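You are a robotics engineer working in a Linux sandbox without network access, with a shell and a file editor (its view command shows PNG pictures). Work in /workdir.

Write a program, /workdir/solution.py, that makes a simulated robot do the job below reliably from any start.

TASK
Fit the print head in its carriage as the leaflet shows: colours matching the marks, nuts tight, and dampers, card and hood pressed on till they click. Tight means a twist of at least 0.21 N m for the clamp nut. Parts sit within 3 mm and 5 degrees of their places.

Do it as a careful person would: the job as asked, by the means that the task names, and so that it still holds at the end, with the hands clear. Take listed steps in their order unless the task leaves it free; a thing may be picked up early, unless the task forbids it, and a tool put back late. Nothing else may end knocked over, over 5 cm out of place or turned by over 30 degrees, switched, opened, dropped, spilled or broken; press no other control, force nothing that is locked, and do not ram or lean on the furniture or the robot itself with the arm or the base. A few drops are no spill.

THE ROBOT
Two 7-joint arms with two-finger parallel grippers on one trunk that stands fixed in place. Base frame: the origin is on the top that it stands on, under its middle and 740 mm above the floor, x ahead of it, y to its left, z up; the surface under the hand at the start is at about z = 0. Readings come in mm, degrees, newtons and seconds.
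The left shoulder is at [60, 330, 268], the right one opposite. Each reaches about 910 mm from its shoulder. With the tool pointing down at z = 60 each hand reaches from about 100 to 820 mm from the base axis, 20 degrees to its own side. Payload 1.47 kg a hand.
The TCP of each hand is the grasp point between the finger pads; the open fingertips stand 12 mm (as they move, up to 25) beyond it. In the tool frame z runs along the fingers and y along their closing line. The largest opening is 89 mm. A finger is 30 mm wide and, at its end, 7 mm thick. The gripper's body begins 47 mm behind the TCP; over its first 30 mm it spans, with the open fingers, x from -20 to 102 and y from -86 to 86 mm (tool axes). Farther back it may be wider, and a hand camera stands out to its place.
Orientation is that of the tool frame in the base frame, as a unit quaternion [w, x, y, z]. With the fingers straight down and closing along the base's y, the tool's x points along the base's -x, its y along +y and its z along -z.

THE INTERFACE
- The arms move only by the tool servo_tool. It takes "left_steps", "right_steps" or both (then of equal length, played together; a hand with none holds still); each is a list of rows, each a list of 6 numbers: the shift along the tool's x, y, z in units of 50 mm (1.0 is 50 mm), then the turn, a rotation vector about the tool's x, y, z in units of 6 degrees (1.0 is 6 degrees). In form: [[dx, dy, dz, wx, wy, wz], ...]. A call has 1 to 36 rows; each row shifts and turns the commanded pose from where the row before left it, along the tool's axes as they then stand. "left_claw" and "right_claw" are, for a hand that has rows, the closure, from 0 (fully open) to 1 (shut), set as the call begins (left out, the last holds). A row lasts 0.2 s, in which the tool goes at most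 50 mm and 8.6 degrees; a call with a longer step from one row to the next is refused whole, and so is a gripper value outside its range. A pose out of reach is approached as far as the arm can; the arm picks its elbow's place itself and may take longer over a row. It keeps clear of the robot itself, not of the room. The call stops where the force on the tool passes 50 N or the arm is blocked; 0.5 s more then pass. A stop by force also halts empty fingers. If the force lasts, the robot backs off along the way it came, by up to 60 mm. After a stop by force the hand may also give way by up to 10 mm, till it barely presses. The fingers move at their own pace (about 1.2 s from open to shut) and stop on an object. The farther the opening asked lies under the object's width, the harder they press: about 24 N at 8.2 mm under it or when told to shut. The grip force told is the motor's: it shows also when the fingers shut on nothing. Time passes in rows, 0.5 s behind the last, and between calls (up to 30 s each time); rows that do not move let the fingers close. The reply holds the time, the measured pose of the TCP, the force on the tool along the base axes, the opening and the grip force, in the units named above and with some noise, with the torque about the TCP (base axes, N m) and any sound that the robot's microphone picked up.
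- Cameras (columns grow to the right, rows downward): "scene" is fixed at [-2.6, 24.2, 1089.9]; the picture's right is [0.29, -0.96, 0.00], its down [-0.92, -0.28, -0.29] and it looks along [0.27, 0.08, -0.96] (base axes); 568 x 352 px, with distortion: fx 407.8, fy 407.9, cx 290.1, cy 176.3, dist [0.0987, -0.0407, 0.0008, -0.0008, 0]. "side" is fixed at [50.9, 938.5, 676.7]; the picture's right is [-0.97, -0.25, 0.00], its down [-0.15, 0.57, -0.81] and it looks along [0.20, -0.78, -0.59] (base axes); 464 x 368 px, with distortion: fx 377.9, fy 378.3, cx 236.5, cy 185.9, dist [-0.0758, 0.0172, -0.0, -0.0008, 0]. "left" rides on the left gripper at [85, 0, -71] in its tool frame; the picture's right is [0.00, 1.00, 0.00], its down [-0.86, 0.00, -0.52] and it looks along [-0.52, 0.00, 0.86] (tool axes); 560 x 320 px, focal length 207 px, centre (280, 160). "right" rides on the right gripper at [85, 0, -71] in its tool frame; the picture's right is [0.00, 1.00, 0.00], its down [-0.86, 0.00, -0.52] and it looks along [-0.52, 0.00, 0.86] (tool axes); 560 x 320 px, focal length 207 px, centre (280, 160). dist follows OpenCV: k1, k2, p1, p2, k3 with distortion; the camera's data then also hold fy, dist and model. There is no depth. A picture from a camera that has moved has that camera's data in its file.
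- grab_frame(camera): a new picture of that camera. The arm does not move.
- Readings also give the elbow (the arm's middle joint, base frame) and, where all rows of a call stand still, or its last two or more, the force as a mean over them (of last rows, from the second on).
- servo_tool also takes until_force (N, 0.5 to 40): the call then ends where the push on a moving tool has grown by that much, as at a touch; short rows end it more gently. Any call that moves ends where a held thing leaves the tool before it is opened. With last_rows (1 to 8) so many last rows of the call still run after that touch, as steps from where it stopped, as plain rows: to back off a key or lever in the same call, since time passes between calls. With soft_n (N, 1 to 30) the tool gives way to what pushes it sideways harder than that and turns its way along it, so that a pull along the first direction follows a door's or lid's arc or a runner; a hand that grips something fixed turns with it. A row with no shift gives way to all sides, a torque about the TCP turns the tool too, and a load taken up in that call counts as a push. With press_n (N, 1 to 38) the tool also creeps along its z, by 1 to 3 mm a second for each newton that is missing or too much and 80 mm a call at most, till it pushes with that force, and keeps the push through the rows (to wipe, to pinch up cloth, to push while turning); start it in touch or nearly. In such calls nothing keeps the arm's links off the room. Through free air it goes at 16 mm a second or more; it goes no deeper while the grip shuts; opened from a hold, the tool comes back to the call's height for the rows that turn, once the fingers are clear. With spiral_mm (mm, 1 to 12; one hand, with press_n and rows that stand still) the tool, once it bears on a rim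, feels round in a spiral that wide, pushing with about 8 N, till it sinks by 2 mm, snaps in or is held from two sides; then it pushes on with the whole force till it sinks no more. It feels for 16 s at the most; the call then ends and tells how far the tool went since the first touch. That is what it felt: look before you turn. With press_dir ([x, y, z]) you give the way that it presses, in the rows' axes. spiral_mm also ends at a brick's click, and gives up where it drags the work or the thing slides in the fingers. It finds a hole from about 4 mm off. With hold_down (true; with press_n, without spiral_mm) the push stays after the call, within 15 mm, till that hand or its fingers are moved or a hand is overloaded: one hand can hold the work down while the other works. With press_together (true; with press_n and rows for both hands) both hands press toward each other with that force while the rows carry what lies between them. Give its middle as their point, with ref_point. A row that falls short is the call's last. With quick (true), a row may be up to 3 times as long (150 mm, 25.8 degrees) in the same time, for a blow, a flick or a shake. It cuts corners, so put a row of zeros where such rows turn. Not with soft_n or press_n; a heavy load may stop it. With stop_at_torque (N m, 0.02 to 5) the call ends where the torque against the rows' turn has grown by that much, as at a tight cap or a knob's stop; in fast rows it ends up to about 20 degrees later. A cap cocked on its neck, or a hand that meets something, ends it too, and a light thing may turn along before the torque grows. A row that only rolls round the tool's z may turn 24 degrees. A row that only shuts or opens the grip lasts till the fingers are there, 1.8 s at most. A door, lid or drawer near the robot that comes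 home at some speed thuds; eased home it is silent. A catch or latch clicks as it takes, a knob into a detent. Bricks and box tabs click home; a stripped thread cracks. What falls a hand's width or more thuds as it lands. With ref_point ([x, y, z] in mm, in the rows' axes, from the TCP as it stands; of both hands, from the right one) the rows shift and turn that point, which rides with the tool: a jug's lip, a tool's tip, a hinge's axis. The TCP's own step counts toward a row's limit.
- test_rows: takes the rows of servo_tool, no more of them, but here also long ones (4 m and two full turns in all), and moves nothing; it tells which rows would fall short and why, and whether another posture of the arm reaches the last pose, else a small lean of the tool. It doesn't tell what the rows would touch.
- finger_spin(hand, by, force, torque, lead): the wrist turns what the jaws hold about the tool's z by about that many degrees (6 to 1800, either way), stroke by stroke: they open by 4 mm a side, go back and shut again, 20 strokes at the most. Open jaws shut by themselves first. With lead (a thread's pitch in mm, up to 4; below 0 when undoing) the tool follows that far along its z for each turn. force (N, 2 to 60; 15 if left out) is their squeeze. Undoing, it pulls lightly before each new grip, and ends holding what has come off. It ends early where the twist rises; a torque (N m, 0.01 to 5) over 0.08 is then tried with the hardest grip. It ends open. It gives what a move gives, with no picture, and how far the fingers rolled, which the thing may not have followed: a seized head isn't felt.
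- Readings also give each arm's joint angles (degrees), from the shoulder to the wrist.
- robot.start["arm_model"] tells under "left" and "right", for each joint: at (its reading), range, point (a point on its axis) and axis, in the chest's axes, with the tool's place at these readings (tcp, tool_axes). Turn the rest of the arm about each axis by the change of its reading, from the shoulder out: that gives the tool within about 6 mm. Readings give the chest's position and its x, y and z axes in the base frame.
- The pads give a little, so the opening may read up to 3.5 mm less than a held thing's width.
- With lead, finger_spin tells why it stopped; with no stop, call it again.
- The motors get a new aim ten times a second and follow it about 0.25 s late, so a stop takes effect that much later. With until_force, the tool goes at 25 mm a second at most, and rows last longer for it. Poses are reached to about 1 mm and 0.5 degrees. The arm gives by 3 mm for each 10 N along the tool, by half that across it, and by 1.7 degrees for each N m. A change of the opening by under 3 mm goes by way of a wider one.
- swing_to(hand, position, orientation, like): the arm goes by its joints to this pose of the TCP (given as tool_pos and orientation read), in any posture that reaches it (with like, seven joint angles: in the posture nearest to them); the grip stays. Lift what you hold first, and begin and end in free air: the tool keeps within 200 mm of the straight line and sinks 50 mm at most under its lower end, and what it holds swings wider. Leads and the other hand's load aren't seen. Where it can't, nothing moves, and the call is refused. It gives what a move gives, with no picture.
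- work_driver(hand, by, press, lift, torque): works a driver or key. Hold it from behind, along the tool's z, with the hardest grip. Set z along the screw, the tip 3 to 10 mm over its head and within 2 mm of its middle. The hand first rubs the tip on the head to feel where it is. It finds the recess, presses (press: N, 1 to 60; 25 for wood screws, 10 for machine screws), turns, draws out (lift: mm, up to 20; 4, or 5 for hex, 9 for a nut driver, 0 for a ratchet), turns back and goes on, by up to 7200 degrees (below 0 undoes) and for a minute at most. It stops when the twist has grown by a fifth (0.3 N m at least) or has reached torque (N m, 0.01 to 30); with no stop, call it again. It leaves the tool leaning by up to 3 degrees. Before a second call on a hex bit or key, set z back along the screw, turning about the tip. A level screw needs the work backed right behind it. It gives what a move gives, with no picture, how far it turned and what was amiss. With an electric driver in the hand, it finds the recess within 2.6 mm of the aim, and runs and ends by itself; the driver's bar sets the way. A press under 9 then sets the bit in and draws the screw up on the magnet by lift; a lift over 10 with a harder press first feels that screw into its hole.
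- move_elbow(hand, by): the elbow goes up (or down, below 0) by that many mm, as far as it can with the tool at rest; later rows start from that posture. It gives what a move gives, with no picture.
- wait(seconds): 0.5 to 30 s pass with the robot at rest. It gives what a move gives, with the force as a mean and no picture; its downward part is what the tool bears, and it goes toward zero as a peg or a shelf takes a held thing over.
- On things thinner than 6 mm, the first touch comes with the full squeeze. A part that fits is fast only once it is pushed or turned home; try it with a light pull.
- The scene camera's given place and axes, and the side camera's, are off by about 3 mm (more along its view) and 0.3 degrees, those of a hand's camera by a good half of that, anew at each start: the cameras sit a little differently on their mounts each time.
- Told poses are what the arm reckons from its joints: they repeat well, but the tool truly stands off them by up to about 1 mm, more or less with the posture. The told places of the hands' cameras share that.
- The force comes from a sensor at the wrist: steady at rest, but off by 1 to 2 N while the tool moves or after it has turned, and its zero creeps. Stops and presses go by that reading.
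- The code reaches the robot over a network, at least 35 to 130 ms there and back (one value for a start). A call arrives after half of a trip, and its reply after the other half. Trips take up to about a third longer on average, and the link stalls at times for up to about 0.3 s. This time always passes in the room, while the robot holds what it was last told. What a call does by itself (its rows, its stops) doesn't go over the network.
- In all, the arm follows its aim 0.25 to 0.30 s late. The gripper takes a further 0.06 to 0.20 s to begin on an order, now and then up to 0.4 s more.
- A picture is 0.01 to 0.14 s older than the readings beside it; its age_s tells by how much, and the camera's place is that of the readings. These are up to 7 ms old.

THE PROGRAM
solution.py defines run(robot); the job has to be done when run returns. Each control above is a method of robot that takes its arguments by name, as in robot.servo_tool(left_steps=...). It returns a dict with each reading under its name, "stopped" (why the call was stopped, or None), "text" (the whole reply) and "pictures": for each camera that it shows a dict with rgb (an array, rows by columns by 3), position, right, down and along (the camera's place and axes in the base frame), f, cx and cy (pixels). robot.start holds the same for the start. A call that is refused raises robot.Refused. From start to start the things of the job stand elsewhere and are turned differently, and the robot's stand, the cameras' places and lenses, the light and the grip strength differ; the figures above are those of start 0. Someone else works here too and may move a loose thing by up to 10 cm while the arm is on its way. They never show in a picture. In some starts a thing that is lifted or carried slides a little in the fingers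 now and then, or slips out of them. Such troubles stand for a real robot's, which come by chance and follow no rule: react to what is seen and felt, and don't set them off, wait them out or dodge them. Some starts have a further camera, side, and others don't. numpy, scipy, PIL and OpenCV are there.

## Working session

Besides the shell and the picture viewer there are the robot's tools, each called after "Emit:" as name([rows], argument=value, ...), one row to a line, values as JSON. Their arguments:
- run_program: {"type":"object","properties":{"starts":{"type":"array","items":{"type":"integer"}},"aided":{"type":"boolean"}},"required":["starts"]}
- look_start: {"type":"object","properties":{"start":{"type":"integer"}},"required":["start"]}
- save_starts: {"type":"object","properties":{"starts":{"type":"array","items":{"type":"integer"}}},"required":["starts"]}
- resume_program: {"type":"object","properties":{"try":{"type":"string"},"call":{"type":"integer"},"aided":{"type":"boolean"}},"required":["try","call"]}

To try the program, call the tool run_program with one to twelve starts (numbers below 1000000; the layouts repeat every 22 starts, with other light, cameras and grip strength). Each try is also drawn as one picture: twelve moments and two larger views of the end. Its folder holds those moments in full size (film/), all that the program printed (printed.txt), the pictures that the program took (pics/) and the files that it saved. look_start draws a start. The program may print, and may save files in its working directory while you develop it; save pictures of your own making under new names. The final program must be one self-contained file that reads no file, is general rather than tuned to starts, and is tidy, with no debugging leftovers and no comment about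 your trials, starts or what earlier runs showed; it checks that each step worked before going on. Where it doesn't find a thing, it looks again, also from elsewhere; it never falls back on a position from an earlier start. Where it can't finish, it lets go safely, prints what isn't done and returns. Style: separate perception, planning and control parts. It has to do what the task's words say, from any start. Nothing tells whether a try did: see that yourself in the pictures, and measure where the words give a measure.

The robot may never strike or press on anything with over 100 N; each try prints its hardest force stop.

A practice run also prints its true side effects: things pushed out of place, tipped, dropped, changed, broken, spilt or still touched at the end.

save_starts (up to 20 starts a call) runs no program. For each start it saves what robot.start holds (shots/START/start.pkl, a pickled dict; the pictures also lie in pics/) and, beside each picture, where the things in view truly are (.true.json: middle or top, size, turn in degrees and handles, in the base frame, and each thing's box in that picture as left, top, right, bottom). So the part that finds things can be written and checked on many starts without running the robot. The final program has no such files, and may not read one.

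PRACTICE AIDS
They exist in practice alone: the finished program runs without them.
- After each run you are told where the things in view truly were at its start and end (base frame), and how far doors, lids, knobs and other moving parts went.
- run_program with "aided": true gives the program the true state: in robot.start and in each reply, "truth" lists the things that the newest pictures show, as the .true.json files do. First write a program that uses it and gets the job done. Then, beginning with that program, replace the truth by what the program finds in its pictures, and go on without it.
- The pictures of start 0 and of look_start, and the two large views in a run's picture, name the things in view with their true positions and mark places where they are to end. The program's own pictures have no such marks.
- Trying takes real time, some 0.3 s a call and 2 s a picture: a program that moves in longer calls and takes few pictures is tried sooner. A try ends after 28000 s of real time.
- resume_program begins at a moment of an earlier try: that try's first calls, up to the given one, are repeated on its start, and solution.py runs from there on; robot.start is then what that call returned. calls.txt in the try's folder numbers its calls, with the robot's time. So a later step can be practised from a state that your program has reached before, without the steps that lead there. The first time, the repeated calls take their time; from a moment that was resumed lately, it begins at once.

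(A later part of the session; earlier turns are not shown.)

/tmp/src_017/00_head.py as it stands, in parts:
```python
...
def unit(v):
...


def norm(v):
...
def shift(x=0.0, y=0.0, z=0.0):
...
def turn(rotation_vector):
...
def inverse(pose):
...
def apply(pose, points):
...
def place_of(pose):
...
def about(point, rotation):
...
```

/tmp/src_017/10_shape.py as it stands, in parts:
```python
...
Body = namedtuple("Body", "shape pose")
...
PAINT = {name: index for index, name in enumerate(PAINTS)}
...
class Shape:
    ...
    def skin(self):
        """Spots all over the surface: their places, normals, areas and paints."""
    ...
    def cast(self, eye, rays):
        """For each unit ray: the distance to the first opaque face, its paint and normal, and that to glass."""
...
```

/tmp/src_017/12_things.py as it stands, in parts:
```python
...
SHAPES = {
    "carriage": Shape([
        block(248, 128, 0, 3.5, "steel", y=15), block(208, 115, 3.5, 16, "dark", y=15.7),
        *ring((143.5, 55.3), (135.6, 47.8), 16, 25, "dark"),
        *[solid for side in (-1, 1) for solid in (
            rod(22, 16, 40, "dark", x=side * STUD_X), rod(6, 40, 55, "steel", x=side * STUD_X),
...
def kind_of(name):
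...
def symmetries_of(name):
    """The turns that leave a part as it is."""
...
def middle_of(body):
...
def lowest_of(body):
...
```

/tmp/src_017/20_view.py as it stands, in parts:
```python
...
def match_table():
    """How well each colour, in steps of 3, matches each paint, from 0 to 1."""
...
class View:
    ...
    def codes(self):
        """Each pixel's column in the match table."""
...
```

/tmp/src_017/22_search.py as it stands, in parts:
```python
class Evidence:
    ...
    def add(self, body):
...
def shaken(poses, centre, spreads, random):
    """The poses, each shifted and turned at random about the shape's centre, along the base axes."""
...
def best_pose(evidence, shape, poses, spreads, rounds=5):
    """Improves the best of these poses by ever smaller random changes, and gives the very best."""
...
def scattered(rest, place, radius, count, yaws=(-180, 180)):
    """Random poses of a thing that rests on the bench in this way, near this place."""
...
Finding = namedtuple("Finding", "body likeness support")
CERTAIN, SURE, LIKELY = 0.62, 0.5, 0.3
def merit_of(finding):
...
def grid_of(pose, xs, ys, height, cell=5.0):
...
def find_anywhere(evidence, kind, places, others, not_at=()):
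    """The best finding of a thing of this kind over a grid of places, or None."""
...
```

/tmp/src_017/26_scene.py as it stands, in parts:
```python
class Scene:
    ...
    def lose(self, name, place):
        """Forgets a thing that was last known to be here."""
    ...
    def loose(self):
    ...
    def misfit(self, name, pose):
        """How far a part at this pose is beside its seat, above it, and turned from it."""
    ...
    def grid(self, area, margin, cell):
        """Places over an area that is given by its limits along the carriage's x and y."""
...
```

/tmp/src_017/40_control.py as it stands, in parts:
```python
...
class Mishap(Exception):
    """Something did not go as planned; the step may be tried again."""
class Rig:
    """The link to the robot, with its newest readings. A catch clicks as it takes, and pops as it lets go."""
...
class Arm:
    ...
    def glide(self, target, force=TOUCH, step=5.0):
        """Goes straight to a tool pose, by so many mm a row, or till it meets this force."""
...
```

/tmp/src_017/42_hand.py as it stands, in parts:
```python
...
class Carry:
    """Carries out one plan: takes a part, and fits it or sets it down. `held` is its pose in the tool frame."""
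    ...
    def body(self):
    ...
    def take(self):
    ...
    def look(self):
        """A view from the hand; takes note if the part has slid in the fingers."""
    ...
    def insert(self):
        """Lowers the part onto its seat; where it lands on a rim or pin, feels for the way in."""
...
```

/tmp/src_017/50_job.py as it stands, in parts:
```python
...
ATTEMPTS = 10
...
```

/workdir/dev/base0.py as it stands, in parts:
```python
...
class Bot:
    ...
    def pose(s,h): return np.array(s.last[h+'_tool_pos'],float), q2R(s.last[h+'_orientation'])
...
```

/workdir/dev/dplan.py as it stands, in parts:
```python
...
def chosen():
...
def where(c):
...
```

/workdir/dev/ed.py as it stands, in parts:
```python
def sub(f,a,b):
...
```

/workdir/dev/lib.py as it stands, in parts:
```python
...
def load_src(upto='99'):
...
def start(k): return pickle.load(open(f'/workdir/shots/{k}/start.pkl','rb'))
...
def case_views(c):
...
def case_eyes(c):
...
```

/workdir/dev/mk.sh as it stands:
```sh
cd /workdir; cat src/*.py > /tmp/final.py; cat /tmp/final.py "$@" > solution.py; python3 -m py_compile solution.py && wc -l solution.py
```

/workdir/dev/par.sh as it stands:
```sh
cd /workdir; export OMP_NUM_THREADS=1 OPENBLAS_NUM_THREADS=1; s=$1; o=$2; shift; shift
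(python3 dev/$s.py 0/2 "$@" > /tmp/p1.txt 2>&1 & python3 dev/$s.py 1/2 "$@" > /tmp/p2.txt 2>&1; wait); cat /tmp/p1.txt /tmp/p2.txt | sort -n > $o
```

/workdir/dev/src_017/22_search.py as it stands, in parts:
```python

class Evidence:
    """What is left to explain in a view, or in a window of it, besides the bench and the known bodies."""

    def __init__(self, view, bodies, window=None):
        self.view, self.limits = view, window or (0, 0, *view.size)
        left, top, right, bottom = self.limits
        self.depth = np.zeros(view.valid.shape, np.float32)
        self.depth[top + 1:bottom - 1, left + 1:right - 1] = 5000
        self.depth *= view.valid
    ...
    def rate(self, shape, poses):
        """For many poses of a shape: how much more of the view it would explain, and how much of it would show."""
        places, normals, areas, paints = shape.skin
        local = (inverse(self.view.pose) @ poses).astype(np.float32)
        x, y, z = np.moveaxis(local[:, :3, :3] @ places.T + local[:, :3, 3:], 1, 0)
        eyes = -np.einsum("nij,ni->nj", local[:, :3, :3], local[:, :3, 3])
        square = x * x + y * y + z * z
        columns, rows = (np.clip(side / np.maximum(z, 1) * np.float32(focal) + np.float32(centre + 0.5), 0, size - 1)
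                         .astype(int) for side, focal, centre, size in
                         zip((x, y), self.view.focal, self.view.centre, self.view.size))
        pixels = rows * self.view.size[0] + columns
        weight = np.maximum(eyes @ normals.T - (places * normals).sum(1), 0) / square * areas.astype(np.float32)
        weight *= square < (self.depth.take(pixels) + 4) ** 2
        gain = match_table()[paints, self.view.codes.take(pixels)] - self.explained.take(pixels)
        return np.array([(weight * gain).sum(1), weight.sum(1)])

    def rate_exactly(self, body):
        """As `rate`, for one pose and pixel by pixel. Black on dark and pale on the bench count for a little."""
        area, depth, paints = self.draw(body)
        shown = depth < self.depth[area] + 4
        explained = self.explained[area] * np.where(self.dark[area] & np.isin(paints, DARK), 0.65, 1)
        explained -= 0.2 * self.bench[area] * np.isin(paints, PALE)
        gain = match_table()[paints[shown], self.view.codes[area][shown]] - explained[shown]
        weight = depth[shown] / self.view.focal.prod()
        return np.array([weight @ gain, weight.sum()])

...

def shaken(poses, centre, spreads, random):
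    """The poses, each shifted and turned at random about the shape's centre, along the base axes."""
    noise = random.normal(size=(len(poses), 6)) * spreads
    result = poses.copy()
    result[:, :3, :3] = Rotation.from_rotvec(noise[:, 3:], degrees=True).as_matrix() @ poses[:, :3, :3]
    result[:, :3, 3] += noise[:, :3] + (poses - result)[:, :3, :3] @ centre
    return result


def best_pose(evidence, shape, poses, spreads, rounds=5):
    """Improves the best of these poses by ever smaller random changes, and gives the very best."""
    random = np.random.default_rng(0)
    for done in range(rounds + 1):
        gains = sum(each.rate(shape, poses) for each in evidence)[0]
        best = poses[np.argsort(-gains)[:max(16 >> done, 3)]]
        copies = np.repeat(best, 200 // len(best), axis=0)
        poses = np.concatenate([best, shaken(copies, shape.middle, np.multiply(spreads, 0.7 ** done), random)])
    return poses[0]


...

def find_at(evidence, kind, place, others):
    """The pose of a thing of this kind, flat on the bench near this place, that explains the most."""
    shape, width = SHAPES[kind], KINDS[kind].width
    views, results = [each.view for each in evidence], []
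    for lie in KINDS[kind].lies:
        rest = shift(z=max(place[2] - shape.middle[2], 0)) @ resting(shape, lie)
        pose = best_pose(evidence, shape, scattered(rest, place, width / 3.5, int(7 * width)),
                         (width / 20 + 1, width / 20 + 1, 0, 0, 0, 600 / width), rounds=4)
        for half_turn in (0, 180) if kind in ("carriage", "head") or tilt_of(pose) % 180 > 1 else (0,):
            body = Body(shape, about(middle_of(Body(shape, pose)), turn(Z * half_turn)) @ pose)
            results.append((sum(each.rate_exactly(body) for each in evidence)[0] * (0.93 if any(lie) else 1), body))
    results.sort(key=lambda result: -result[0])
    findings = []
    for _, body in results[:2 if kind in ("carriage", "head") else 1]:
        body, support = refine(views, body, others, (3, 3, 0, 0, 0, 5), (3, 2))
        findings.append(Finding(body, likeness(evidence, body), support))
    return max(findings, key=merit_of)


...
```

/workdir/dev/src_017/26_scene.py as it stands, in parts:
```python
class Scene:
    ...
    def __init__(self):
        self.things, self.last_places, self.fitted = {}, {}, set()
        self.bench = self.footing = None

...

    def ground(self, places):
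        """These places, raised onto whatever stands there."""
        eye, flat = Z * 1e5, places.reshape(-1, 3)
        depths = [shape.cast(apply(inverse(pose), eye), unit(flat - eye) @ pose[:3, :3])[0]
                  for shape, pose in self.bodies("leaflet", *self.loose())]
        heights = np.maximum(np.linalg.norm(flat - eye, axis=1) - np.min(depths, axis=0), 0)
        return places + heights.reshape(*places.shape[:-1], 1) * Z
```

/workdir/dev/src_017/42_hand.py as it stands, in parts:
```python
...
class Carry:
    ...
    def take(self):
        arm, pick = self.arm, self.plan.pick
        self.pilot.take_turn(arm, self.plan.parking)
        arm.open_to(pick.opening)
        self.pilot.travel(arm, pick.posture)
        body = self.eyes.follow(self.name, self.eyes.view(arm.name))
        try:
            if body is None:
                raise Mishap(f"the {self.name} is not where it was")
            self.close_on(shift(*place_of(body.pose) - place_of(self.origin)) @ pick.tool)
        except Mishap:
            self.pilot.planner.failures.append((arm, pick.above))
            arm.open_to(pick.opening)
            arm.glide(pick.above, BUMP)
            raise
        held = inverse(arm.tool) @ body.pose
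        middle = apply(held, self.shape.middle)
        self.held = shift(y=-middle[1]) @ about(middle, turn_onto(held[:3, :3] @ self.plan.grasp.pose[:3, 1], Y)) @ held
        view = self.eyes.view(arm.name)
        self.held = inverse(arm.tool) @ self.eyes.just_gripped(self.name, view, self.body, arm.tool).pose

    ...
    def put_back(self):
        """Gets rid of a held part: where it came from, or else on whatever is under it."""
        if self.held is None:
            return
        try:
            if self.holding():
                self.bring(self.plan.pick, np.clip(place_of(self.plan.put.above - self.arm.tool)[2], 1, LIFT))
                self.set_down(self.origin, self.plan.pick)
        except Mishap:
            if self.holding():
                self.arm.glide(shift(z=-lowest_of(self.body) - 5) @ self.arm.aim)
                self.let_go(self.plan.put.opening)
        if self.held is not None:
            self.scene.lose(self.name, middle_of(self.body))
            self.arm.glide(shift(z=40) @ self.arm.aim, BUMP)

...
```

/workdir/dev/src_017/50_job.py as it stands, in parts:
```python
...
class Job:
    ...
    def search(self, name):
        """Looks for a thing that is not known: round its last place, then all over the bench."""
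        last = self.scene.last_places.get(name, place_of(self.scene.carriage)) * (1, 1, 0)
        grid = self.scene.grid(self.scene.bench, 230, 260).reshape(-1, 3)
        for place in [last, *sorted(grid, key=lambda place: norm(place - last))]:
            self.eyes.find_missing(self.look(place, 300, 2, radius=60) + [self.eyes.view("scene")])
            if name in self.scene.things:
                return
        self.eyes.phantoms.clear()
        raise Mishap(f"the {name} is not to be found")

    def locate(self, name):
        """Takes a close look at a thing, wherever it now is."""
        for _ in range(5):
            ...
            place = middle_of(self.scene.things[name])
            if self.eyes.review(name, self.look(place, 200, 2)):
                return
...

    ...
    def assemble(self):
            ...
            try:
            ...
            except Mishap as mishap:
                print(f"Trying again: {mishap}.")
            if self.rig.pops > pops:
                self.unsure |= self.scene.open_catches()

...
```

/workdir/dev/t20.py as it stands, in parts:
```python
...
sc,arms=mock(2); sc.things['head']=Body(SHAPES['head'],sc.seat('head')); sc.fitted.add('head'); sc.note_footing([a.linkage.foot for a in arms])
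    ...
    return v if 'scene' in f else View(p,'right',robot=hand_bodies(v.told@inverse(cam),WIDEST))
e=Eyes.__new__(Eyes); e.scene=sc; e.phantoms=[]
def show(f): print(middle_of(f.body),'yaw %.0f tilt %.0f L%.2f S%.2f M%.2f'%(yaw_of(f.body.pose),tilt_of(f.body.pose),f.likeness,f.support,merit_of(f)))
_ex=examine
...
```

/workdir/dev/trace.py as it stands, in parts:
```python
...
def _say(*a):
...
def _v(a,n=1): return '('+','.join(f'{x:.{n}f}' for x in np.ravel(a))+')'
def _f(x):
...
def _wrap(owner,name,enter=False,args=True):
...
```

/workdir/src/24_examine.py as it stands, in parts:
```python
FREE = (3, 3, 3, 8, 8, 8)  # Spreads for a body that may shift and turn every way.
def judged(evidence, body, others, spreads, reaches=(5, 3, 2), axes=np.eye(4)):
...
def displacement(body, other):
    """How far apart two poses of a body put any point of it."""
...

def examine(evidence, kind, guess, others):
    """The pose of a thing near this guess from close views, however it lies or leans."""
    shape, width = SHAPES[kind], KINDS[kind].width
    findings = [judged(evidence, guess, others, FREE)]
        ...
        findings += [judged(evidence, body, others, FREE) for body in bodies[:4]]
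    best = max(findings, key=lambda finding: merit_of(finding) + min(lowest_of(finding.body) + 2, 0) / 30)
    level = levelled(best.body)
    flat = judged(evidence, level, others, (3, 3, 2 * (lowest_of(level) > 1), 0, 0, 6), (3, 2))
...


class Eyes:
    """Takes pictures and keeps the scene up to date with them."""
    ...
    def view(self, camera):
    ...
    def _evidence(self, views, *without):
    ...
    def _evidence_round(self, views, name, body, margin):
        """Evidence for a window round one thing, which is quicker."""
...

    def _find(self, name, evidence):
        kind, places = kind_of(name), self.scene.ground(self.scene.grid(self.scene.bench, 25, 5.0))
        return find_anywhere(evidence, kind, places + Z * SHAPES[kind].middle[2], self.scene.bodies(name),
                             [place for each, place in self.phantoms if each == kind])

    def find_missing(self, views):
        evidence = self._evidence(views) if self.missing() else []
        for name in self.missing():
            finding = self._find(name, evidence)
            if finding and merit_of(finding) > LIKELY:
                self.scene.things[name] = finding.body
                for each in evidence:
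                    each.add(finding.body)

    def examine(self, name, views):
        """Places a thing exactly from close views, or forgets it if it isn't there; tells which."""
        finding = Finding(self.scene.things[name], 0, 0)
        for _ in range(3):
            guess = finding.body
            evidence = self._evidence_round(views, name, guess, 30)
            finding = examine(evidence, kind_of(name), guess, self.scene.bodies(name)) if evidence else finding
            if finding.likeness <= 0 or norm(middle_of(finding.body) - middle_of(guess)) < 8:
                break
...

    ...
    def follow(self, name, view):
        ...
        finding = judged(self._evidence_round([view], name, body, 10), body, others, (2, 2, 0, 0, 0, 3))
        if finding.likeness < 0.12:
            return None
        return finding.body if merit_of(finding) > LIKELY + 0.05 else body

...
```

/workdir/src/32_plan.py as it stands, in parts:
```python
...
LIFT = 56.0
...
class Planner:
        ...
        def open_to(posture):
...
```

```bash
cd /workdir; export OMP_NUM_THREADS=1 OPENBLAS_NUM_THREADS=1; python3 - <<'E'
import sys; sys.path.insert(0,'dev')
from ed import *
sub('22','''        gain = match_table()[paints, self.view.codes.take(pixels)] - self.explained.take(pixels)
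''','''        gain = match_of(paints, self.view.codes.take(pixels), self.depth.take(pixels)) - self.explained.take(pixels)
''')
sub('22','''match_table()[paints[shown], self.view.codes[area][shown]] - explained[shown]''','''match_of(paints[shown], self.view.codes[area][shown], self.depth[area][shown]) - explained[shown]''')
sub('22','''class Evidence:''','''def match_of(paints, codes, depths):
    """How well pixels match paints. Before a known thing, glass may have any colour."""
    return np.maximum(match_table()[paints, codes], np.float16(0.6) * ((paints == PAINT["glass"]) & (depths < 5000)))


class Evidence:''')
span('22','''def shaken(poses''','''def best_pose''','''def shaken(poses, centre, spreads, random):
    """The poses, each shifted and turned at random about the shape's centre, along the base axes."""
    noise = random.normal(size=(len(poses), 6)) * spreads[:6]
    result = poses.copy()
    result[:, :3, :3] = Rotation.from_rotvec(noise[:, 3:], degrees=True).as_matrix() @ poses[:, :3, :3]
    if len(spreads) > 6:
        result[:, :3, :3] = result[:, :3, :3] @ Rotation.from_rotvec(random.normal(size=(len(poses), 3)) * spreads[6:], degrees=True).as_matrix()
    result[:, :3, 3] += noise[:, :3] + (poses - result)[:, :3, :3] @ centre
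    return result


''')
sub('22','''def find_at(evidence''','''def raised(places, bodies):
    """These places on the bench, raised onto whatever of these bodies stands there."""
    eye, flat = Z * 1e5, places.reshape(-1, 3)
    depths = [shape.cast(apply(inverse(pose), eye), unit(flat - eye) @ pose[:3, :3])[0] for shape, pose in bodies]
    heights = np.maximum(np.linalg.norm(flat - eye, axis=1) - np.min(depths, axis=0), 0)
    return places + heights.reshape(*places.shape[:-1], 1) * Z


def tumbled(shape, place, radius, count, others):
    """Random poses of a thing that has fallen near this place, onto the bench or the other bodies."""
    random, span, cell = np.random.default_rng(0), (-250, 250), 2.5
    ground = raised(grid_of(shift(*place[:2]), span, span, 0, cell), others)
    spots = random.permutation(shape.skin[0])[:120].T

    def landed(poses):
        x, y, z = np.moveaxis(poses[:, :3, :3] @ spots + poses[:, :3, 3:], 1, 0)
        columns, rows = (np.clip((side - first) / cell + 0.5, 0, len(ground) - 1).astype(int)
                         for side, first in zip((x, y), ground[0, 0]))
        poses[:, 2, 3] += (ground[rows, columns, 2] - z).max(1)
        return poses

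    poses = scattered(shift(*-shape.middle), place, radius, count)
    poses = landed(shaken(poses, shape.middle, np.array((0, 0, 0, 70, 70, 0)), random))
    for spread in (30, 30, 20, 15, 10, 5):
        rolled = landed(shaken(poses, shape.middle, np.array((2, 2, 0, spread, spread, 0)), random))
        lower = (rolled - poses)[:, 2] @ [*shape.middle, 1] < 0
        poses[lower] = rolled[lower]
    return poses


def find_at(evidence''')
span('26','''
    def ground(self''',None,'')
sub('24','''        kind, places = kind_of(name), self.scene.ground(self.scene.grid(self.scene.bench, 25, 5.0))
''','''        kind, ground = kind_of(name), self.scene.bodies("leaflet", *self.scene.loose())
        places = raised(self.scene.grid(self.scene.bench, 25, 5.0), ground)
''')
E
cat > dev/t24.py <<'E'
exec(open('/workdir/dev/dplan.py').read().split("if __name__==")[0]); import os
def err(n,a,b):
    if kind_of(n)=='nut': return max(norm(apply(a.pose-b.pose,Z*z)) for z in(0,19))
    return min(displacement(a,Body(b.shape,b.pose@s)) for s in symmetries_of(n))
exec(open('/workdir/dev/ff.py').read())
for c in chosen():
    S=pickle.load(open(f"/workdir/syn/{c['seed']}.pkl",'rb')); c['mounts']={k:np.eye(4) for k in('left','right','scene')}; e=case_eyes(c); n=c['name']; true=e.scene.things.pop(n); o=''
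    for k,pl,r in(('far',c['last'],50),('near',middle_of(true)+np.random.default_rng(1).normal(0,6,3),20)):
        V=case_views({**c,'views':S[k]}); ev=e._evidence(V,n); t=time.process_time(); f=max(fallen(ev,kind_of(n),pl,r,e.scene.bodies(n)),key=worth_of)
        d=err(n,f.body,true); o+=f' | L{f.likeness:.2f} S{f.support:.2f} M{merit_of(f):.2f} d{d:.1f} {"BAD"+k if d>4 else ""} {time.process_time()-t:.0f}s'
    print(where(c),o,flush=True)
E
cat > dev/ff.py <<'E'
def worth_of(f): return merit_of(f)+0.3*f.likeness
def fallen(evidence, kind, place, radius, others):
    shape = SHAPES[kind]
    half = (shape.high - shape.low) / 2
    spreads = np.r_[3, 3, 3, 0, 0, 0, 300 / np.sqrt(half @ half - half ** 2)]
    def polished(groups):
        bodies = [Body(shape, best_pose(evidence, shape, poses, spreads)) for poses in groups]
        return [judged(evidence, body, others, FREE) for body in bodies]
    findings = polished(np.split(tumbled(shape, place, radius, 9000, others), 6))
    best = max(findings, key=worth_of).body.pose
    return findings + polished((best @ about(shape.middle, turn(each)))[None] for each in (180 * X, 180 * Y, 180 * Z, 90 * X, -90 * X))
E
time sh dev/par.sh t24 /tmp/o.txt $(cat /tmp/S0); cat /tmp/o.txt
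```

```text
1 k10 frame [-4, 0, 61] up[0.0, -0.0, 1.0]  | L0.91 S0.91 M0.79 d0.7  3s | L0.92 S0.88 M0.77 d0.6  5s
3 k17 nut 2 [147, -66, 12] up[-0.4, 0.8, 0.5]  | L0.90 S0.93 M0.80 d0.1  1s | L0.92 S0.93 M0.80 d0.9  2s
5 k14 black [-48, 3, 59] up[1.0, 0.0, 0.0]  | L0.13 S0.93 M0.48 d0.6  2s | L0.15 S0.92 M0.50 d0.2  2s
8 k15 head [-14, -14, 56] up[-0.2, 0.0, 1.0]  | L0.58 S0.90 M0.77 d1.4  3s | L0.64 S0.85 M0.75 d0.3  5s
13 k19 white [40, -2, 70] up[0.6, -0.2, 0.8]  | L0.39 S0.87 M0.66 d0.3  2s | L0.35 S0.79 M0.60 d0.7  2s
15 k20 hood [-133, -36, 50] up[0.6, 0.0, 0.8]  | L0.22 S0.89 M0.56 d0.7  3s | L0.22 S0.91 M0.57 d0.6  4s
16 k11 head [-80, -92, 16] up[0.0, -0.4, -0.9]  | L0.81 S0.96 M0.82 d139.5 BADfar 2s | L0.82 S0.91 M0.79 d0.7  3s
17 k16 frame [-17, 2, 51] up[0.1, 0.0, 1.0]  | L0.91 S0.92 M0.80 d1.1  3s | L0.93 S0.92 M0.80 d0.4  5s
24 k8 head [-15, -14, 50] up[-0.1, 0.6, 0.8]  | L0.69 S0.90 M0.79 d0.6  3s | L0.73 S0.93 M0.80 d0.6  5s
31 k12 hood [-29, 32, 78] up[0.0, -0.9, 0.5]  | L0.17 S0.90 M0.51 d1.1  3s | L0.12 S0.86 M0.45 d0.8  5s
33 k19 frame [-37, 25, 44] up[-0.0, -0.8, 0.6]  | L0.92 S0.92 M0.80 d0.9  3s | L0.93 S0.91 M0.79 d0.9  4s
36 k8 black [-50, 1, 58] up[1.0, 0.0, 0.3]  | L0.12 S0.93 M0.47 d0.3  2s | L0.16 S0.96 M0.53 d0.7  2s
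37 k3 yellow [26, 4, 61] up[0.8, -0.1, 0.6]  | L0.61 S0.86 M0.76 d0.8  2s | L0.61 S0.85 M0.76 d0.7  2s
41 k14 frame [-4, -62, 36] up[0.0, 0.7, -0.7]  | L0.91 S0.94 M0.81 d0.7  2s | L0.93 S0.94 M0.81 d0.7  4s
44 k14 black [-56, -6, 65] up[0.7, 0.2, 0.7]  | L0.18 S0.92 M0.53 d0.7  2s | L0.19 S0.91 M0.55 d0.6  2s
47 k2 hood [-107, 92, 26] up[-0.0, -0.3, 0.9]  | L0.31 S0.85 M0.61 d1.4  2s | L0.25 S0.88 M0.58 d0.5  4s
50 k17 nut 1 [-122, 4, 13] up[-0.0, -0.0, -1.0]  | L0.83 S0.86 M0.76 d0.7  1s | L0.84 S0.74 M0.69 d0.8  2s
62 k9 card [46, 103, 8] up[0.0, -1.0, -0.1]  | L0.81 S0.91 M0.79 d0.9  2s | L0.85 S0.87 M0.77 d0.4  2s
63 k10 hood [-100, 77, 26] up[0.0, -0.3, 0.9]  | L0.24 S0.87 M0.57 d1.8  3s | L0.21 S0.90 M0.56 d0.5  4s
64 k11 head [-59, -46, 38] up[-0.2, 0.6, 0.8]  | L0.67 S0.90 M0.79 d0.9  3s | L0.67 S0.91 M0.79 d0.9  5s
73 k18 frame [1, 5, 58] up[0.0, -0.5, 0.8]  | L0.91 S0.91 M0.79 d1.2  3s | L0.93 S0.88 M0.78 d0.9  5s
76 k12 white [58, -7, 65] up[-0.8, 0.3, 0.5]  | L0.41 S0.86 M0.67 d0.6  2s | L0.52 S0.91 M0.75 d1.3  3s
78 k16 card [7, 41, 41] up[-0.1, 0.6, 0.8]  | L0.81 S0.91 M0.79 d1.0  2s | L0.84 S0.91 M0.79 d1.1  3s
80 k19 head [-22, -72, 22] up[0.0, 1.0, -0.0]  | L0.71 S0.87 M0.77 d1.0  2s | L0.74 S0.89 M0.78 d0.5  4s
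85 k15 white [121, -18, 16] up[0.9, 0.2, 0.3]  | L0.34 S0.89 M0.65 d0.8  2s | L0.40 S0.93 M0.70 d0.6  2s
95 k9 hood [-80, 59, 35] up[0.0, -0.0, 1.0]  | L0.15 S0.88 M0.49 d1.2  3s | L0.15 S0.82 M0.46 d1.0  4s
97 k3 frame [-4, 33, 39] up[-0.0, -0.6, 0.8]  | L0.92 S0.93 M0.81 d1.3  3s | L0.93 S0.93 M0.81 d0.6  5s
102 k9 card [25, 107, 8] up[-0.0, -1.0, -0.1]  | L0.82 S0.92 M0.80 d0.8  2s | L0.85 S0.91 M0.79 d0.9  2s
103 k12 hood [-19, 31, 79] up[0.2, -0.8, 0.6]  | L0.15 S0.87 M0.48 d1.5  3s | L0.12 S0.89 M0.46 d0.4  5s
105 k6 frame [-88, 6, 37] up[0.3, -0.4, 0.9]  | L0.92 S0.94 M0.81 d0.4  3s | L0.93 S0.93 M0.80 d0.6  4s
107 k2 nut 2 [98, 47, 26] up[-0.0, 0.0, -1.0]  | L0.83 S0.88 M0.77 d2.0  1s | L0.89 S0.88 M0.78 d0.3  2s
111 k10 hood [-10, 0, 81] up[0.2, 0.1, 1.0]  | L0.17 S0.81 M0.48 d0.7  3s | L0.13 S0.86 M0.46 d0.9  5s
112 k4 head [-22, -71, 22] up[-0.0, 1.0, -0.0]  | L0.71 S0.92 M0.80 d1.1  2s | L0.73 S0.88 M0.78 d0.6  4s
113 k6 frame [-73, 8, 38] up[0.2, -0.4, 0.9]  | L0.91 S0.92 M0.80 d0.8  3s | L0.92 S0.86 M0.76 d1.2  5s
116 k5 black [-13, -4, 59] up[-1.0, 0.0, 0.0]  | L0.20 S0.93 M0.56 d1.2  2s | L0.14 S0.87 M0.48 d1.2  2s
119 k9 hood [-60, 49, 69] up[0.5, -0.9, -0.0]  | L0.24 S0.89 M0.58 d0.8  3s | L0.16 S0.88 M0.50 d1.0  5s
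120 k7 head [-52, -84, 17] up[0.0, 0.5, -0.9]  | L0.78 S0.86 M0.76 d140.5 BADfar 2s | L0.81 S0.95 M0.81 d139.4 BADnear 3s
127 k11 hood [-2, 31, 78] up[0.0, -0.9, 0.5]  | L0.14 S0.91 M0.48 d0.8  4s | L0.08 S0.84 M0.39 d0.7  5s
128 k15 head [-48, -52, 33] up[0.2, 0.3, 0.9]  | L0.64 S0.92 M0.80 d1.2  2s | L0.68 S0.89 M0.78 d0.5  4s
132 k18 black [-43, 1, 69] up[-0.0, -0.0, 1.0]  | L0.23 S0.84 M0.54 d1.1  2s | L0.17 S0.85 M0.50 d0.9  3s
133 k11 black [-4, 3, 57] up[1.0, 0.1, -0.1]  | L0.10 S0.85 M0.41 d1.9  2s | L0.13 S0.93 M0.49 d0.9  3s
143 k20 hood [-11, 0, 83] up[0.3, -0.0, 1.0]  | L0.17 S0.88 M0.50 d1.2  4s | L0.14 S0.88 M0.47 d0.6  6s
145 k11 frame [10, -45, 25] up[-0.0, 0.7, 0.7]  | L0.91 S0.92 M0.80 d0.2  3s | L0.93 S0.90 M0.79 d0.9  5s
151 k16 hood [-5, -6, 71] up[0.0, 0.1, 1.0]  | L0.12 S0.82 M0.43 d1.0  3s | L0.10 S0.83 M0.41 d1.8  6s
153 k15 frame [-12, 0, 61] up[0.0, 0.0, 1.0]  | L0.91 S0.90 M0.79 d0.8  3s | L0.93 S0.92 M0.80 d0.7  5s
real	3m21.038s
user	6m17.881s
sys	0m5.772s
```

```bash
cd /workdir; export OMP_NUM_THREADS=1 OPENBLAS_NUM_THREADS=1; cat > dev/t25.py <<'E'
# real pictures: the free search on things that are there, and on things that are not
exec(open('/workdir/dev/lib.py').read()); load_src('39'); exec(open('/workdir/dev/ff.py').read())
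def err(n,a,b):
    if kind_of(n)=='nut': return max(norm(apply(a.pose-b.pose,Z*z)) for z in(0,19))
    return min(displacement(a,Body(b.shape,b.pose@s)) for s in symmetries_of(n))
i,m=map(int,sys.argv[1].split('/')); R=np.random.default_rng(i)
for fn in sorted(glob.glob('/workdir/runs/014*/cases.pkl'))[i::m]:
  seen=set()
  for c in pickle.load(open(fn,'rb'))[::-1]:
    n=c['name']
    if c['what']!='examine' or c['result'] is None or n in seen: continue
    seen.add(n); e=case_eyes(c); vs=case_views(c); b=e.scene.things[n]; k=kind_of(n)
    ev=e._evidence_round(vs,n,b,30); old=examine(ev,k,b,e.scene.bodies(n))
    f=max(fallen(ev,k,middle_of(b),20,e.scene.bodies(n)),key=worth_of)
    e.scene.things[n]=old.body; ev=e._evidence(vs); g=max(fallen(ev,k,middle_of(b)+np.r_[unit(R.normal(size=2))*100,0],50,e.scene.bodies()),key=merit_of)
    s=lambda f:f'L{f.likeness:.2f} S{f.support:.2f} M{merit_of(f):.2f}'
    print(n,fn.split('start')[1].split('/')[0],s(old),'|',s(f),f'd{err(n,f.body,old.body):.1f}','| fake',s(g),f'{norm(middle_of(g.body)-middle_of(old.body)):.0f}',flush=True)
E
time sh dev/par.sh t25 /tmp/o.txt; sort /tmp/o.txt | sed 's/nut /nut/' > /tmp/o2.txt; awk '{d=substr($10,2)+0; m=substr($15,2)+0; if (d>3 || m>0.25) print}' /tmp/o2.txt; wc -l /tmp/o2.txt; awk '{m=substr($5,2)+0; if(!($1 in a)||m<a[$1])a[$1]=m; s[$1]+=m;n[$1]++} END{for(k in a)print k,a[k],s[k]/n[k]}' /tmp/o2.txt
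```

```text
black 51 L0.72 S0.68 M0.65 | L0.71 S0.68 M0.65 d0.2 | fake L0.19 S0.62 M0.42 158
black 60 L0.71 S0.85 M0.76 | L0.71 S0.85 M0.76 d0.2 | fake L0.30 S0.44 M0.38 85
black 79 L0.67 S0.88 M0.78 | L0.67 S0.89 M0.78 d0.2 | fake L0.36 S0.36 M0.36 128
head 48 L0.84 S0.60 M0.60 | L0.84 S0.61 M0.61 d0.9 | fake L0.29 S0.46 M0.39 182
head 67 L0.84 S0.65 M0.63 | L0.84 S0.64 M0.63 d0.7 | fake L0.05 S0.67 M0.27 194
head 86 L0.84 S0.62 M0.61 | L0.85 S0.63 M0.62 d0.8 | fake L0.48 S0.36 M0.40 179
hood 54 L0.60 S0.74 M0.69 | L0.60 S0.75 M0.69 d0.8 | fake L0.07 S0.70 M0.32 2
white 46 L0.49 S0.57 M0.54 | L0.53 S0.61 M0.58 d3.5 | fake L0.08 S0.51 M0.27 174
white 48 L0.59 S0.45 M0.49 | L0.55 S0.51 M0.53 d3.6 | fake L-0.39 S0.00 M0.00 185
white 79 L0.73 S0.63 M0.62 | L0.73 S0.60 M0.60 d1.3 | fake L0.64 S0.29 M0.37 136
yellow 79 L0.84 S0.47 M0.51 | L0.85 S0.52 M0.55 d3.3 | fake L0.00 S0.00 M0.00 170
129 /tmp/o2.txt
cyan 0.62 0.7225
yellow 0.42 0.564167
white 0.37 0.525
frame 0.59 0.714167
card 0.65 0.705455
magenta 0.61 0.720833
nut1 0.44 0.6025
hood 0.58 0.674
nut2 0.53 0.62
head 0.48 0.608333
black 0.65 0.73
real	3m44.144s
user	7m6.067s
sys	0m10.819s
```

```bash
cd /workdir; export OMP_NUM_THREADS=1 OPENBLAS_NUM_THREADS=1; python3 - <<'E'
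import sys; sys.path.insert(0,'dev')
from ed import *
span('22','''def shaken(poses''','''def best_pose''','''def shaken(poses, centre, spreads, random):
    """The poses, each shifted and turned at random about the shape's centre.

    The spreads are for shifts along and turns about the base axes and, if there are nine, turns about its own.
    """
    noise = random.normal(size=(len(poses), len(spreads))) * spreads
    result = poses.copy()
    result[:, :3, :3] = Rotation.from_rotvec(noise[:, 3:6], degrees=True).as_matrix() @ poses[:, :3, :3]
    if len(spreads) > 6:
        result[:, :3, :3] = result[:, :3, :3] @ Rotation.from_rotvec(noise[:, 6:], degrees=True).as_matrix()
    result[:, :3, 3] += noise[:, :3] + (poses - result)[:, :3, :3] @ centre
    return result


''')
sub('22',"np.array((0, 0, 0, 70, 70, 0))","(0, 0, 0, 70, 70, 0)")
sub('22',"np.array((2, 2, 0, spread, spread, 0))","(2, 2, 0, spread, spread, 0)")
sub('24','''def examine(evidence, kind, guess, others):
    """The pose of a thing near this guess from close views, however it lies or leans."""
''','''def rank_of(finding):
    """Tells poses of one thing apart: the colours count in full, and nothing sinks into the bench."""
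    return merit_of(finding) + 0.3 * finding.likeness + min(lowest_of(finding.body) + 2, 0) / 30


def find_fallen(evidence, kind, place, radius, others):
    """The best finding of a thing near this place that may lie in any way on the bench and the other bodies."""
    def best_of(groups):
        bodies = [Body(shape, best_pose(evidence, shape, poses, spreads)) for poses in groups]
        return max((judged(evidence, body, others, FREE) for body in bodies), key=rank_of)

    shape = SHAPES[kind]
    half = (shape.high - shape.low) / 2
    spreads = np.r_[3, 3, 3, 0, 0, 0, 300 / np.sqrt(half @ half - half ** 2)]
    best = best_of(np.split(tumbled(shape, place, radius, 9000, others), 6))
    turns = [about(shape.middle, turn(each)) for each in (180 * X, 180 * Y, 180 * Z, 90 * X, -90 * X)]
    return max(best, best_of(best.body.pose @ each[None] for each in turns), key=rank_of)


def examine(evidence, kind, guess, others, thoroughly):
    """The pose of a thing near this guess from close views, however it lies or leans."""
''')
sub('24','''    best = max(findings, key=lambda finding: merit_of(finding) + min(lowest_of(finding.body) + 2, 0) / 30)
''','''    if thoroughly:
        findings.append(find_fallen(evidence, kind, middle_of(guess), 25, others))
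    best = max(findings, key=rank_of)
''')
span('24','''    def _find(self''','''    def find_missing''','''    def _find(self, name, evidence):
        """The best finding of a thing anywhere, or None. Where it has slipped from the fingers, it may lie anyhow."""
        scene, kind = self.scene, kind_of(name)
        places = raised(scene.grid(scene.bench, 25, 5.0), scene.bodies("leaflet", *scene.loose()))
        not_at = [place for each, place in self.phantoms if each == kind]
        findings = [find_anywhere(evidence, kind, places + Z * SHAPES[kind].middle[2], scene.bodies(name), not_at)]
        if name in scene.drops:
            fallen = find_fallen(evidence, kind, scene.drops[name], 55, scene.bodies(name))
            if all(norm(middle_of(fallen.body) - place) > 25 for place in not_at):
                findings.append(fallen)
        return max(filter(None, findings), key=merit_of, default=None)

''')
sub('24','''            finding = examine(evidence, kind_of(name), guess, self.scene.bodies(name)) if evidence else finding
''','''            if evidence:
                finding = examine(evidence, kind_of(name), guess, self.scene.bodies(name), name in self.scene.troublesome)
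''')
sub('24','''        if finding.likeness < 0.12:
''','''        if finding.likeness < 0.12 and merit_of(finding) < LIKELY:
''')
sub('26','''        self.things, self.last_places, self.fitted = {}, {}, set()
''','''        self.things, self.fitted, self.troublesome = {}, set(), set()
        self.last_places, self.drops = {}, {}  # Where things were before they were lost; where they left the fingers.
''')
sub('42','''            self.scene.lose(self.name, middle_of(self.body))
''','''            self.scene.drops[self.name] = middle_of(self.body)
            self.scene.lose(self.name, middle_of(self.body))
''')
sub('50','''            self.eyes.find_missing(self.look(place, 300, 2, radius=60) + [self.eyes.view("scene")])
''','''            views = self.look(place, 300, 3 if place is last else 2, radius=60)
            self.eyes.find_missing(views + [self.eyes.view("scene")])
''')
sub('50',"self.look(place, 200, 2)","self.look(place, 200, 4 if name in self.scene.troublesome else 2)")
sub('50','''                print(f"Trying again: {mishap}.")
''','''                print(f"Trying again: {mishap}.")
                self.scene.troublesome.add(name)
''')
sub('dev/dsee.py',"true=e.scene.things.pop(n)\n","true=e.scene.things.pop(n); e.scene.drops[n]=c['last']; e.scene.troublesome.add(n)\n")
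sub('dev/t20.py',"e.phantoms=[]\n","e.phantoms=[]; sc.troublesome.add('frame'); sc.drops['frame']=apply(sc.carriage,(-20,-30,80))\n")
E
python3 dev/t20.py; time sh dev/par.sh dsee /tmp/o.txt $(cat /tmp/S0); grep "MISS\|WRONG\|BAD\|LOST" /tmp/o.txt
```

```text
(112, 115) 5.2s [ 364.33 -121.21   36.83] yaw 137 tilt 36 L0.91 S0.55 M0.56
   ex 4.0s [ 366.8  -123.4    41.06] yaw 137 tilt 33 L0.84 S0.41 M0.46
   ex 4.1s [ 365.41 -122.78   40.66] yaw -43 tilt 36 L0.89 S0.54 M0.56
   plan (np.float64(16.77620872307799), 'right', array([-86.5 ,   0.  ,  25.97])) 1.2268009185791016
(119, 123, 124) 4.2s [ 364.5  -122.14   36.86] yaw -43 tilt 36 L0.83 S0.43 M0.48
   ex 4.1s [ 366.27 -124.48   40.28] yaw 136 tilt 28 L0.83 S0.42 M0.48
   ex 3.6s [ 365.52 -122.91   40.61] yaw 137 tilt 36 L0.88 S0.54 M0.56
   plan (np.float64(16.781030002303627), 'right', array([86.5 ,  0.  , 25.97])) 0.9528038501739502
(128, 132, 133) 4.6s [ 367.28 -123.19   41.75] yaw 138 tilt 36 L0.80 S0.50 M0.53
   ex 3.9s [ 366.87 -123.5    40.95] yaw 137 tilt 33 L0.84 S0.41 M0.46
   ex 3.6s [ 365.41 -122.78   40.66] yaw -43 tilt 36 L0.89 S0.54 M0.56
   plan (np.float64(16.776265617655074), 'right', array([-86.5 ,   0.  ,  25.97])) 0.930591344833374
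(140, 143) 3.0s [ 366.   -119.48   36.18] yaw -43 tilt 35 L0.90 S0.55 M0.57
   ex 4.1s [ 366.89 -123.54   40.95] yaw -43 tilt 33 L0.84 S0.41 M0.46
   ex 3.7s [ 365.44 -122.81   40.65] yaw -43 tilt 36 L0.89 S0.54 M0.56
   plan (np.float64(16.778809291255637), 'right', array([-86.5 ,   0.  ,  25.97])) 0.9786715507507324
(149, 153, 154) 3.4s [ 368.61 -115.76   32.75] yaw 136 tilt 40 L0.74 S0.41 M0.46
   ex 4.0s [ 366.89 -123.52   40.97] yaw -43 tilt 33 L0.84 S0.41 M0.46
   ex 4.2s [ 366.26 -124.49   40.25] yaw 136 tilt 28 L0.83 S0.42 M0.48
   ex 3.7s [ 364.62 -122.14   40.49] yaw -43 tilt 36 L0.89 S0.54 M0.56
   plan (np.float64(16.578559820492337), 'right', array([-86.5 ,   0.  ,  25.97])) 0.8680262565612793
102 k9 card [25, 107, 8] up[-0.0, -1.0, -0.1] BAD 3.8 3s 4s
120 k7 head [-52, -84, 17] up[0.0, 0.5, -0.9] BAD 139.4 5s 4s
real	4m37.124s
user	7m23.980s
sys	0m5.280s
```

```bash
cd /workdir; python3 - <<'E'
import sys; sys.path.insert(0,'dev')
from ed import *
sub('42','''        held = inverse(arm.tool) @ body.pose
        middle''','''        self.scene.drops.pop(self.name, None)
        held = inverse(arm.tool) @ body.pose
        middle''')
sub('24','''        finding = Finding(self.scene.things[name], 0, 0)
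''','''        finding, thoroughly = Finding(self.scene.things[name], 0, 0), name in self.scene.troublesome
''')
sub('24',"self.scene.bodies(name), name in self.scene.troublesome)","self.scene.bodies(name), thoroughly)")
E
python3 -c "
import json,glob
d=json.load(open(glob.glob('/workdir/shots/1/pics/*scene.true.json')[0])); print(str(d)[:1500])"
cat > dev/slip.py <<'E'


# ---- practice only: the fingers let parts fall, to exercise the recovery ----
_R=[None]; _DONE=set(); _bring=Carry.bring; _TRUTH={}
_TN={'head':'print head','frame':'clamp frame','nut':'clamp nut','card':'driver card','hood':'damper hood'}
SHARE={'head':.6,'frame':.6,'nut':.5,'card':.6,'hood':.8,'black':.5,'white':.5}
def _slip(s,visit,lift=LIFT):
    _R[0]=R=_R[0] or np.random.default_rng(SALT+int(s.arm.rig.robot.start['pictures']['scene']['rgb'].sum()))
    _bring(s,visit,lift)
    if s.name in _DONE or visit is not s.plan.put or s.scene.misfit(s.name,s.plan.target)[0]>1: return
    _DONE.add(s.name)
    if R.random()>SHARE.get(kind_of(s.name),.25): return
    back=unit((place_of(s.origin)-place_of(s.plan.target))*(1,1,0)); off=back*R.uniform(0,70)+np.r_[R.normal(0,12,2),R.uniform(5,15)]
    m=middle_of(s.body); s.arm.glide(shift(*off)@about(m,turn(Z*R.normal(0,12))@turn(s.body.pose[:3,0]*R.normal(0,9)))@s.arm.aim,step=10)
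    s.arm.open_to(s.plan.grasp.width+14); s.arm.open_to(0); print('DROP',s.name)
    raise Mishap('let fall')
Carry.bring=_slip
_call=Rig.call
def _c(s,control,**k):
    r=_call(s,control,**k)
    if control=='grab_frame':
        for t in r.get('truth') or []: _TRUTH[t['name']]=t
    return r
Rig.call=_c
_ee=Eyes.examine
def _e(s,name,views):
    r=_ee(s,name,views)
    if name in s.scene.troublesome:
        for n,t in _TRUTH.items():
            if n.startswith(_TN.get(kind_of(name),name)): _say('TRUE',{k:v for k,v in t.items() if k not in('box','size','handles','pictures')})
    return r
Eyes.examine=_e
_wrap(globals(),'find_fallen'); judged=judged.__closure__[[type(c.cell_contents).__name__ for c in judged.__closure__].index('function')].cell_contents
SALT=1; ATTEMPTS=8
E
```

```text
{'time_s': 0.0, 'things': [{'name': 'print head', 'centre': [134.0, -159.0, 17.0], 'size': [132.0, 44.0, 33.0], 'yaw': -104.0, 'tilt': 0, 'foot_top_z': [0.0, 33.0], 'box': [256, 265, 306, 291]}, {'name': 'clamp frame', 'centre': [173.0, 62.0, 7.0], 'size': [198.0, 56.0, 13.0], 'yaw': -143.0, 'tilt': 0, 'foot_top_z': [0.0, 13.0], 'box': [177, 241, 228, 303]}, {'name': 'clamp nut', 'centre': [684.0, -495.0, 10.0], 'size': [28.0, 28.0, 20.0], 'yaw': 96.0, 'tilt': 0, 'foot_top_z': [0.0, 20.0], 'box': [363, 100, 373, 109]}, {'name': 'clamp nut', 'centre': [271.0, -216.0, 10.0], 'size': [28.0, 28.0, 20.0], 'yaw': 125.0, 'tilt': 0, 'foot_top_z': [0.0, 20.0], 'box': [292, 223, 302, 234]}, {'name': 'black damper', 'centre': [461.0, -93.0, 20.0], 'size': [14.0, 30.0, 40.0], 'yaw': 167.0, 'tilt': 0, 'foot_top_z': [0.0, 40.0], 'box': [248, 167, 259, 176]}, {'name': 'cyan damper', 'centre': [419.0, -409.0, 20.0], 'size': [14.0, 30.0, 40.0], 'yaw': -72.0, 'tilt': 0, 'foot_top_z': [0.0, 40.0], 'box':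 [350, 170, 360, 184]}, {'name': 'magenta damper', 'centre': [533.0, -419.0, 7.0], 'size': [14.0, 30.0, 40.0], 'yaw': 32.0, 'tilt': 90, 'foot_top_z': [0.0, 14.0], 'box': [347, 139, 358, 152]}, {'name': 'yellow damper', 'centre': [568.0, -183.0, 20.0], 'size': [14.0, 30.0, 40.0], 'yaw': -150.0, 'tilt': 0, 'foot_top_z': [0.0, 40.0], 'box': [274, 134, 285, 147]}, {'name': 'white damper', 'centre': [606.0, -290.0, 20.0], 'size': [14.0, 30.0, 40.0], 'yaw': 41.0, 'tilt': 0, 'foot_top_z': [0.0, 40.0], 
```

```bash
cd /workdir; python3 - <<'E'
import sys; sys.path.insert(0,'dev')
from ed import *
sub('dev/slip.py',"        for t in r.get('truth') or []: _TRUTH[t['name']]=t\n","        t=r.get('truth') or []; _TRUTH.append(t.get('things',[]) if isinstance(t,dict) else t)\n")
sub('dev/slip.py',"_TRUTH={}","_TRUTH=[]")
span('dev/slip.py',"        for n,t in _TRUTH.items():","    return r\nEyes","""        with contextlib.suppress(Exception): _say('TRUE',name,_f(s.scene.things.get(name)),*{f"{_v(t['centre'],0)}y{t['yaw']:.0f}t{t['tilt']}" for T in _TRUTH[-2:] for t in T if t['name']==_TN.get(kind_of(name),name+' damper')})
""")
E
sh dev/mk.sh dev/trace.py dev/slip.py; python3 -c "import solution"
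```

```text
2391 solution.py
```

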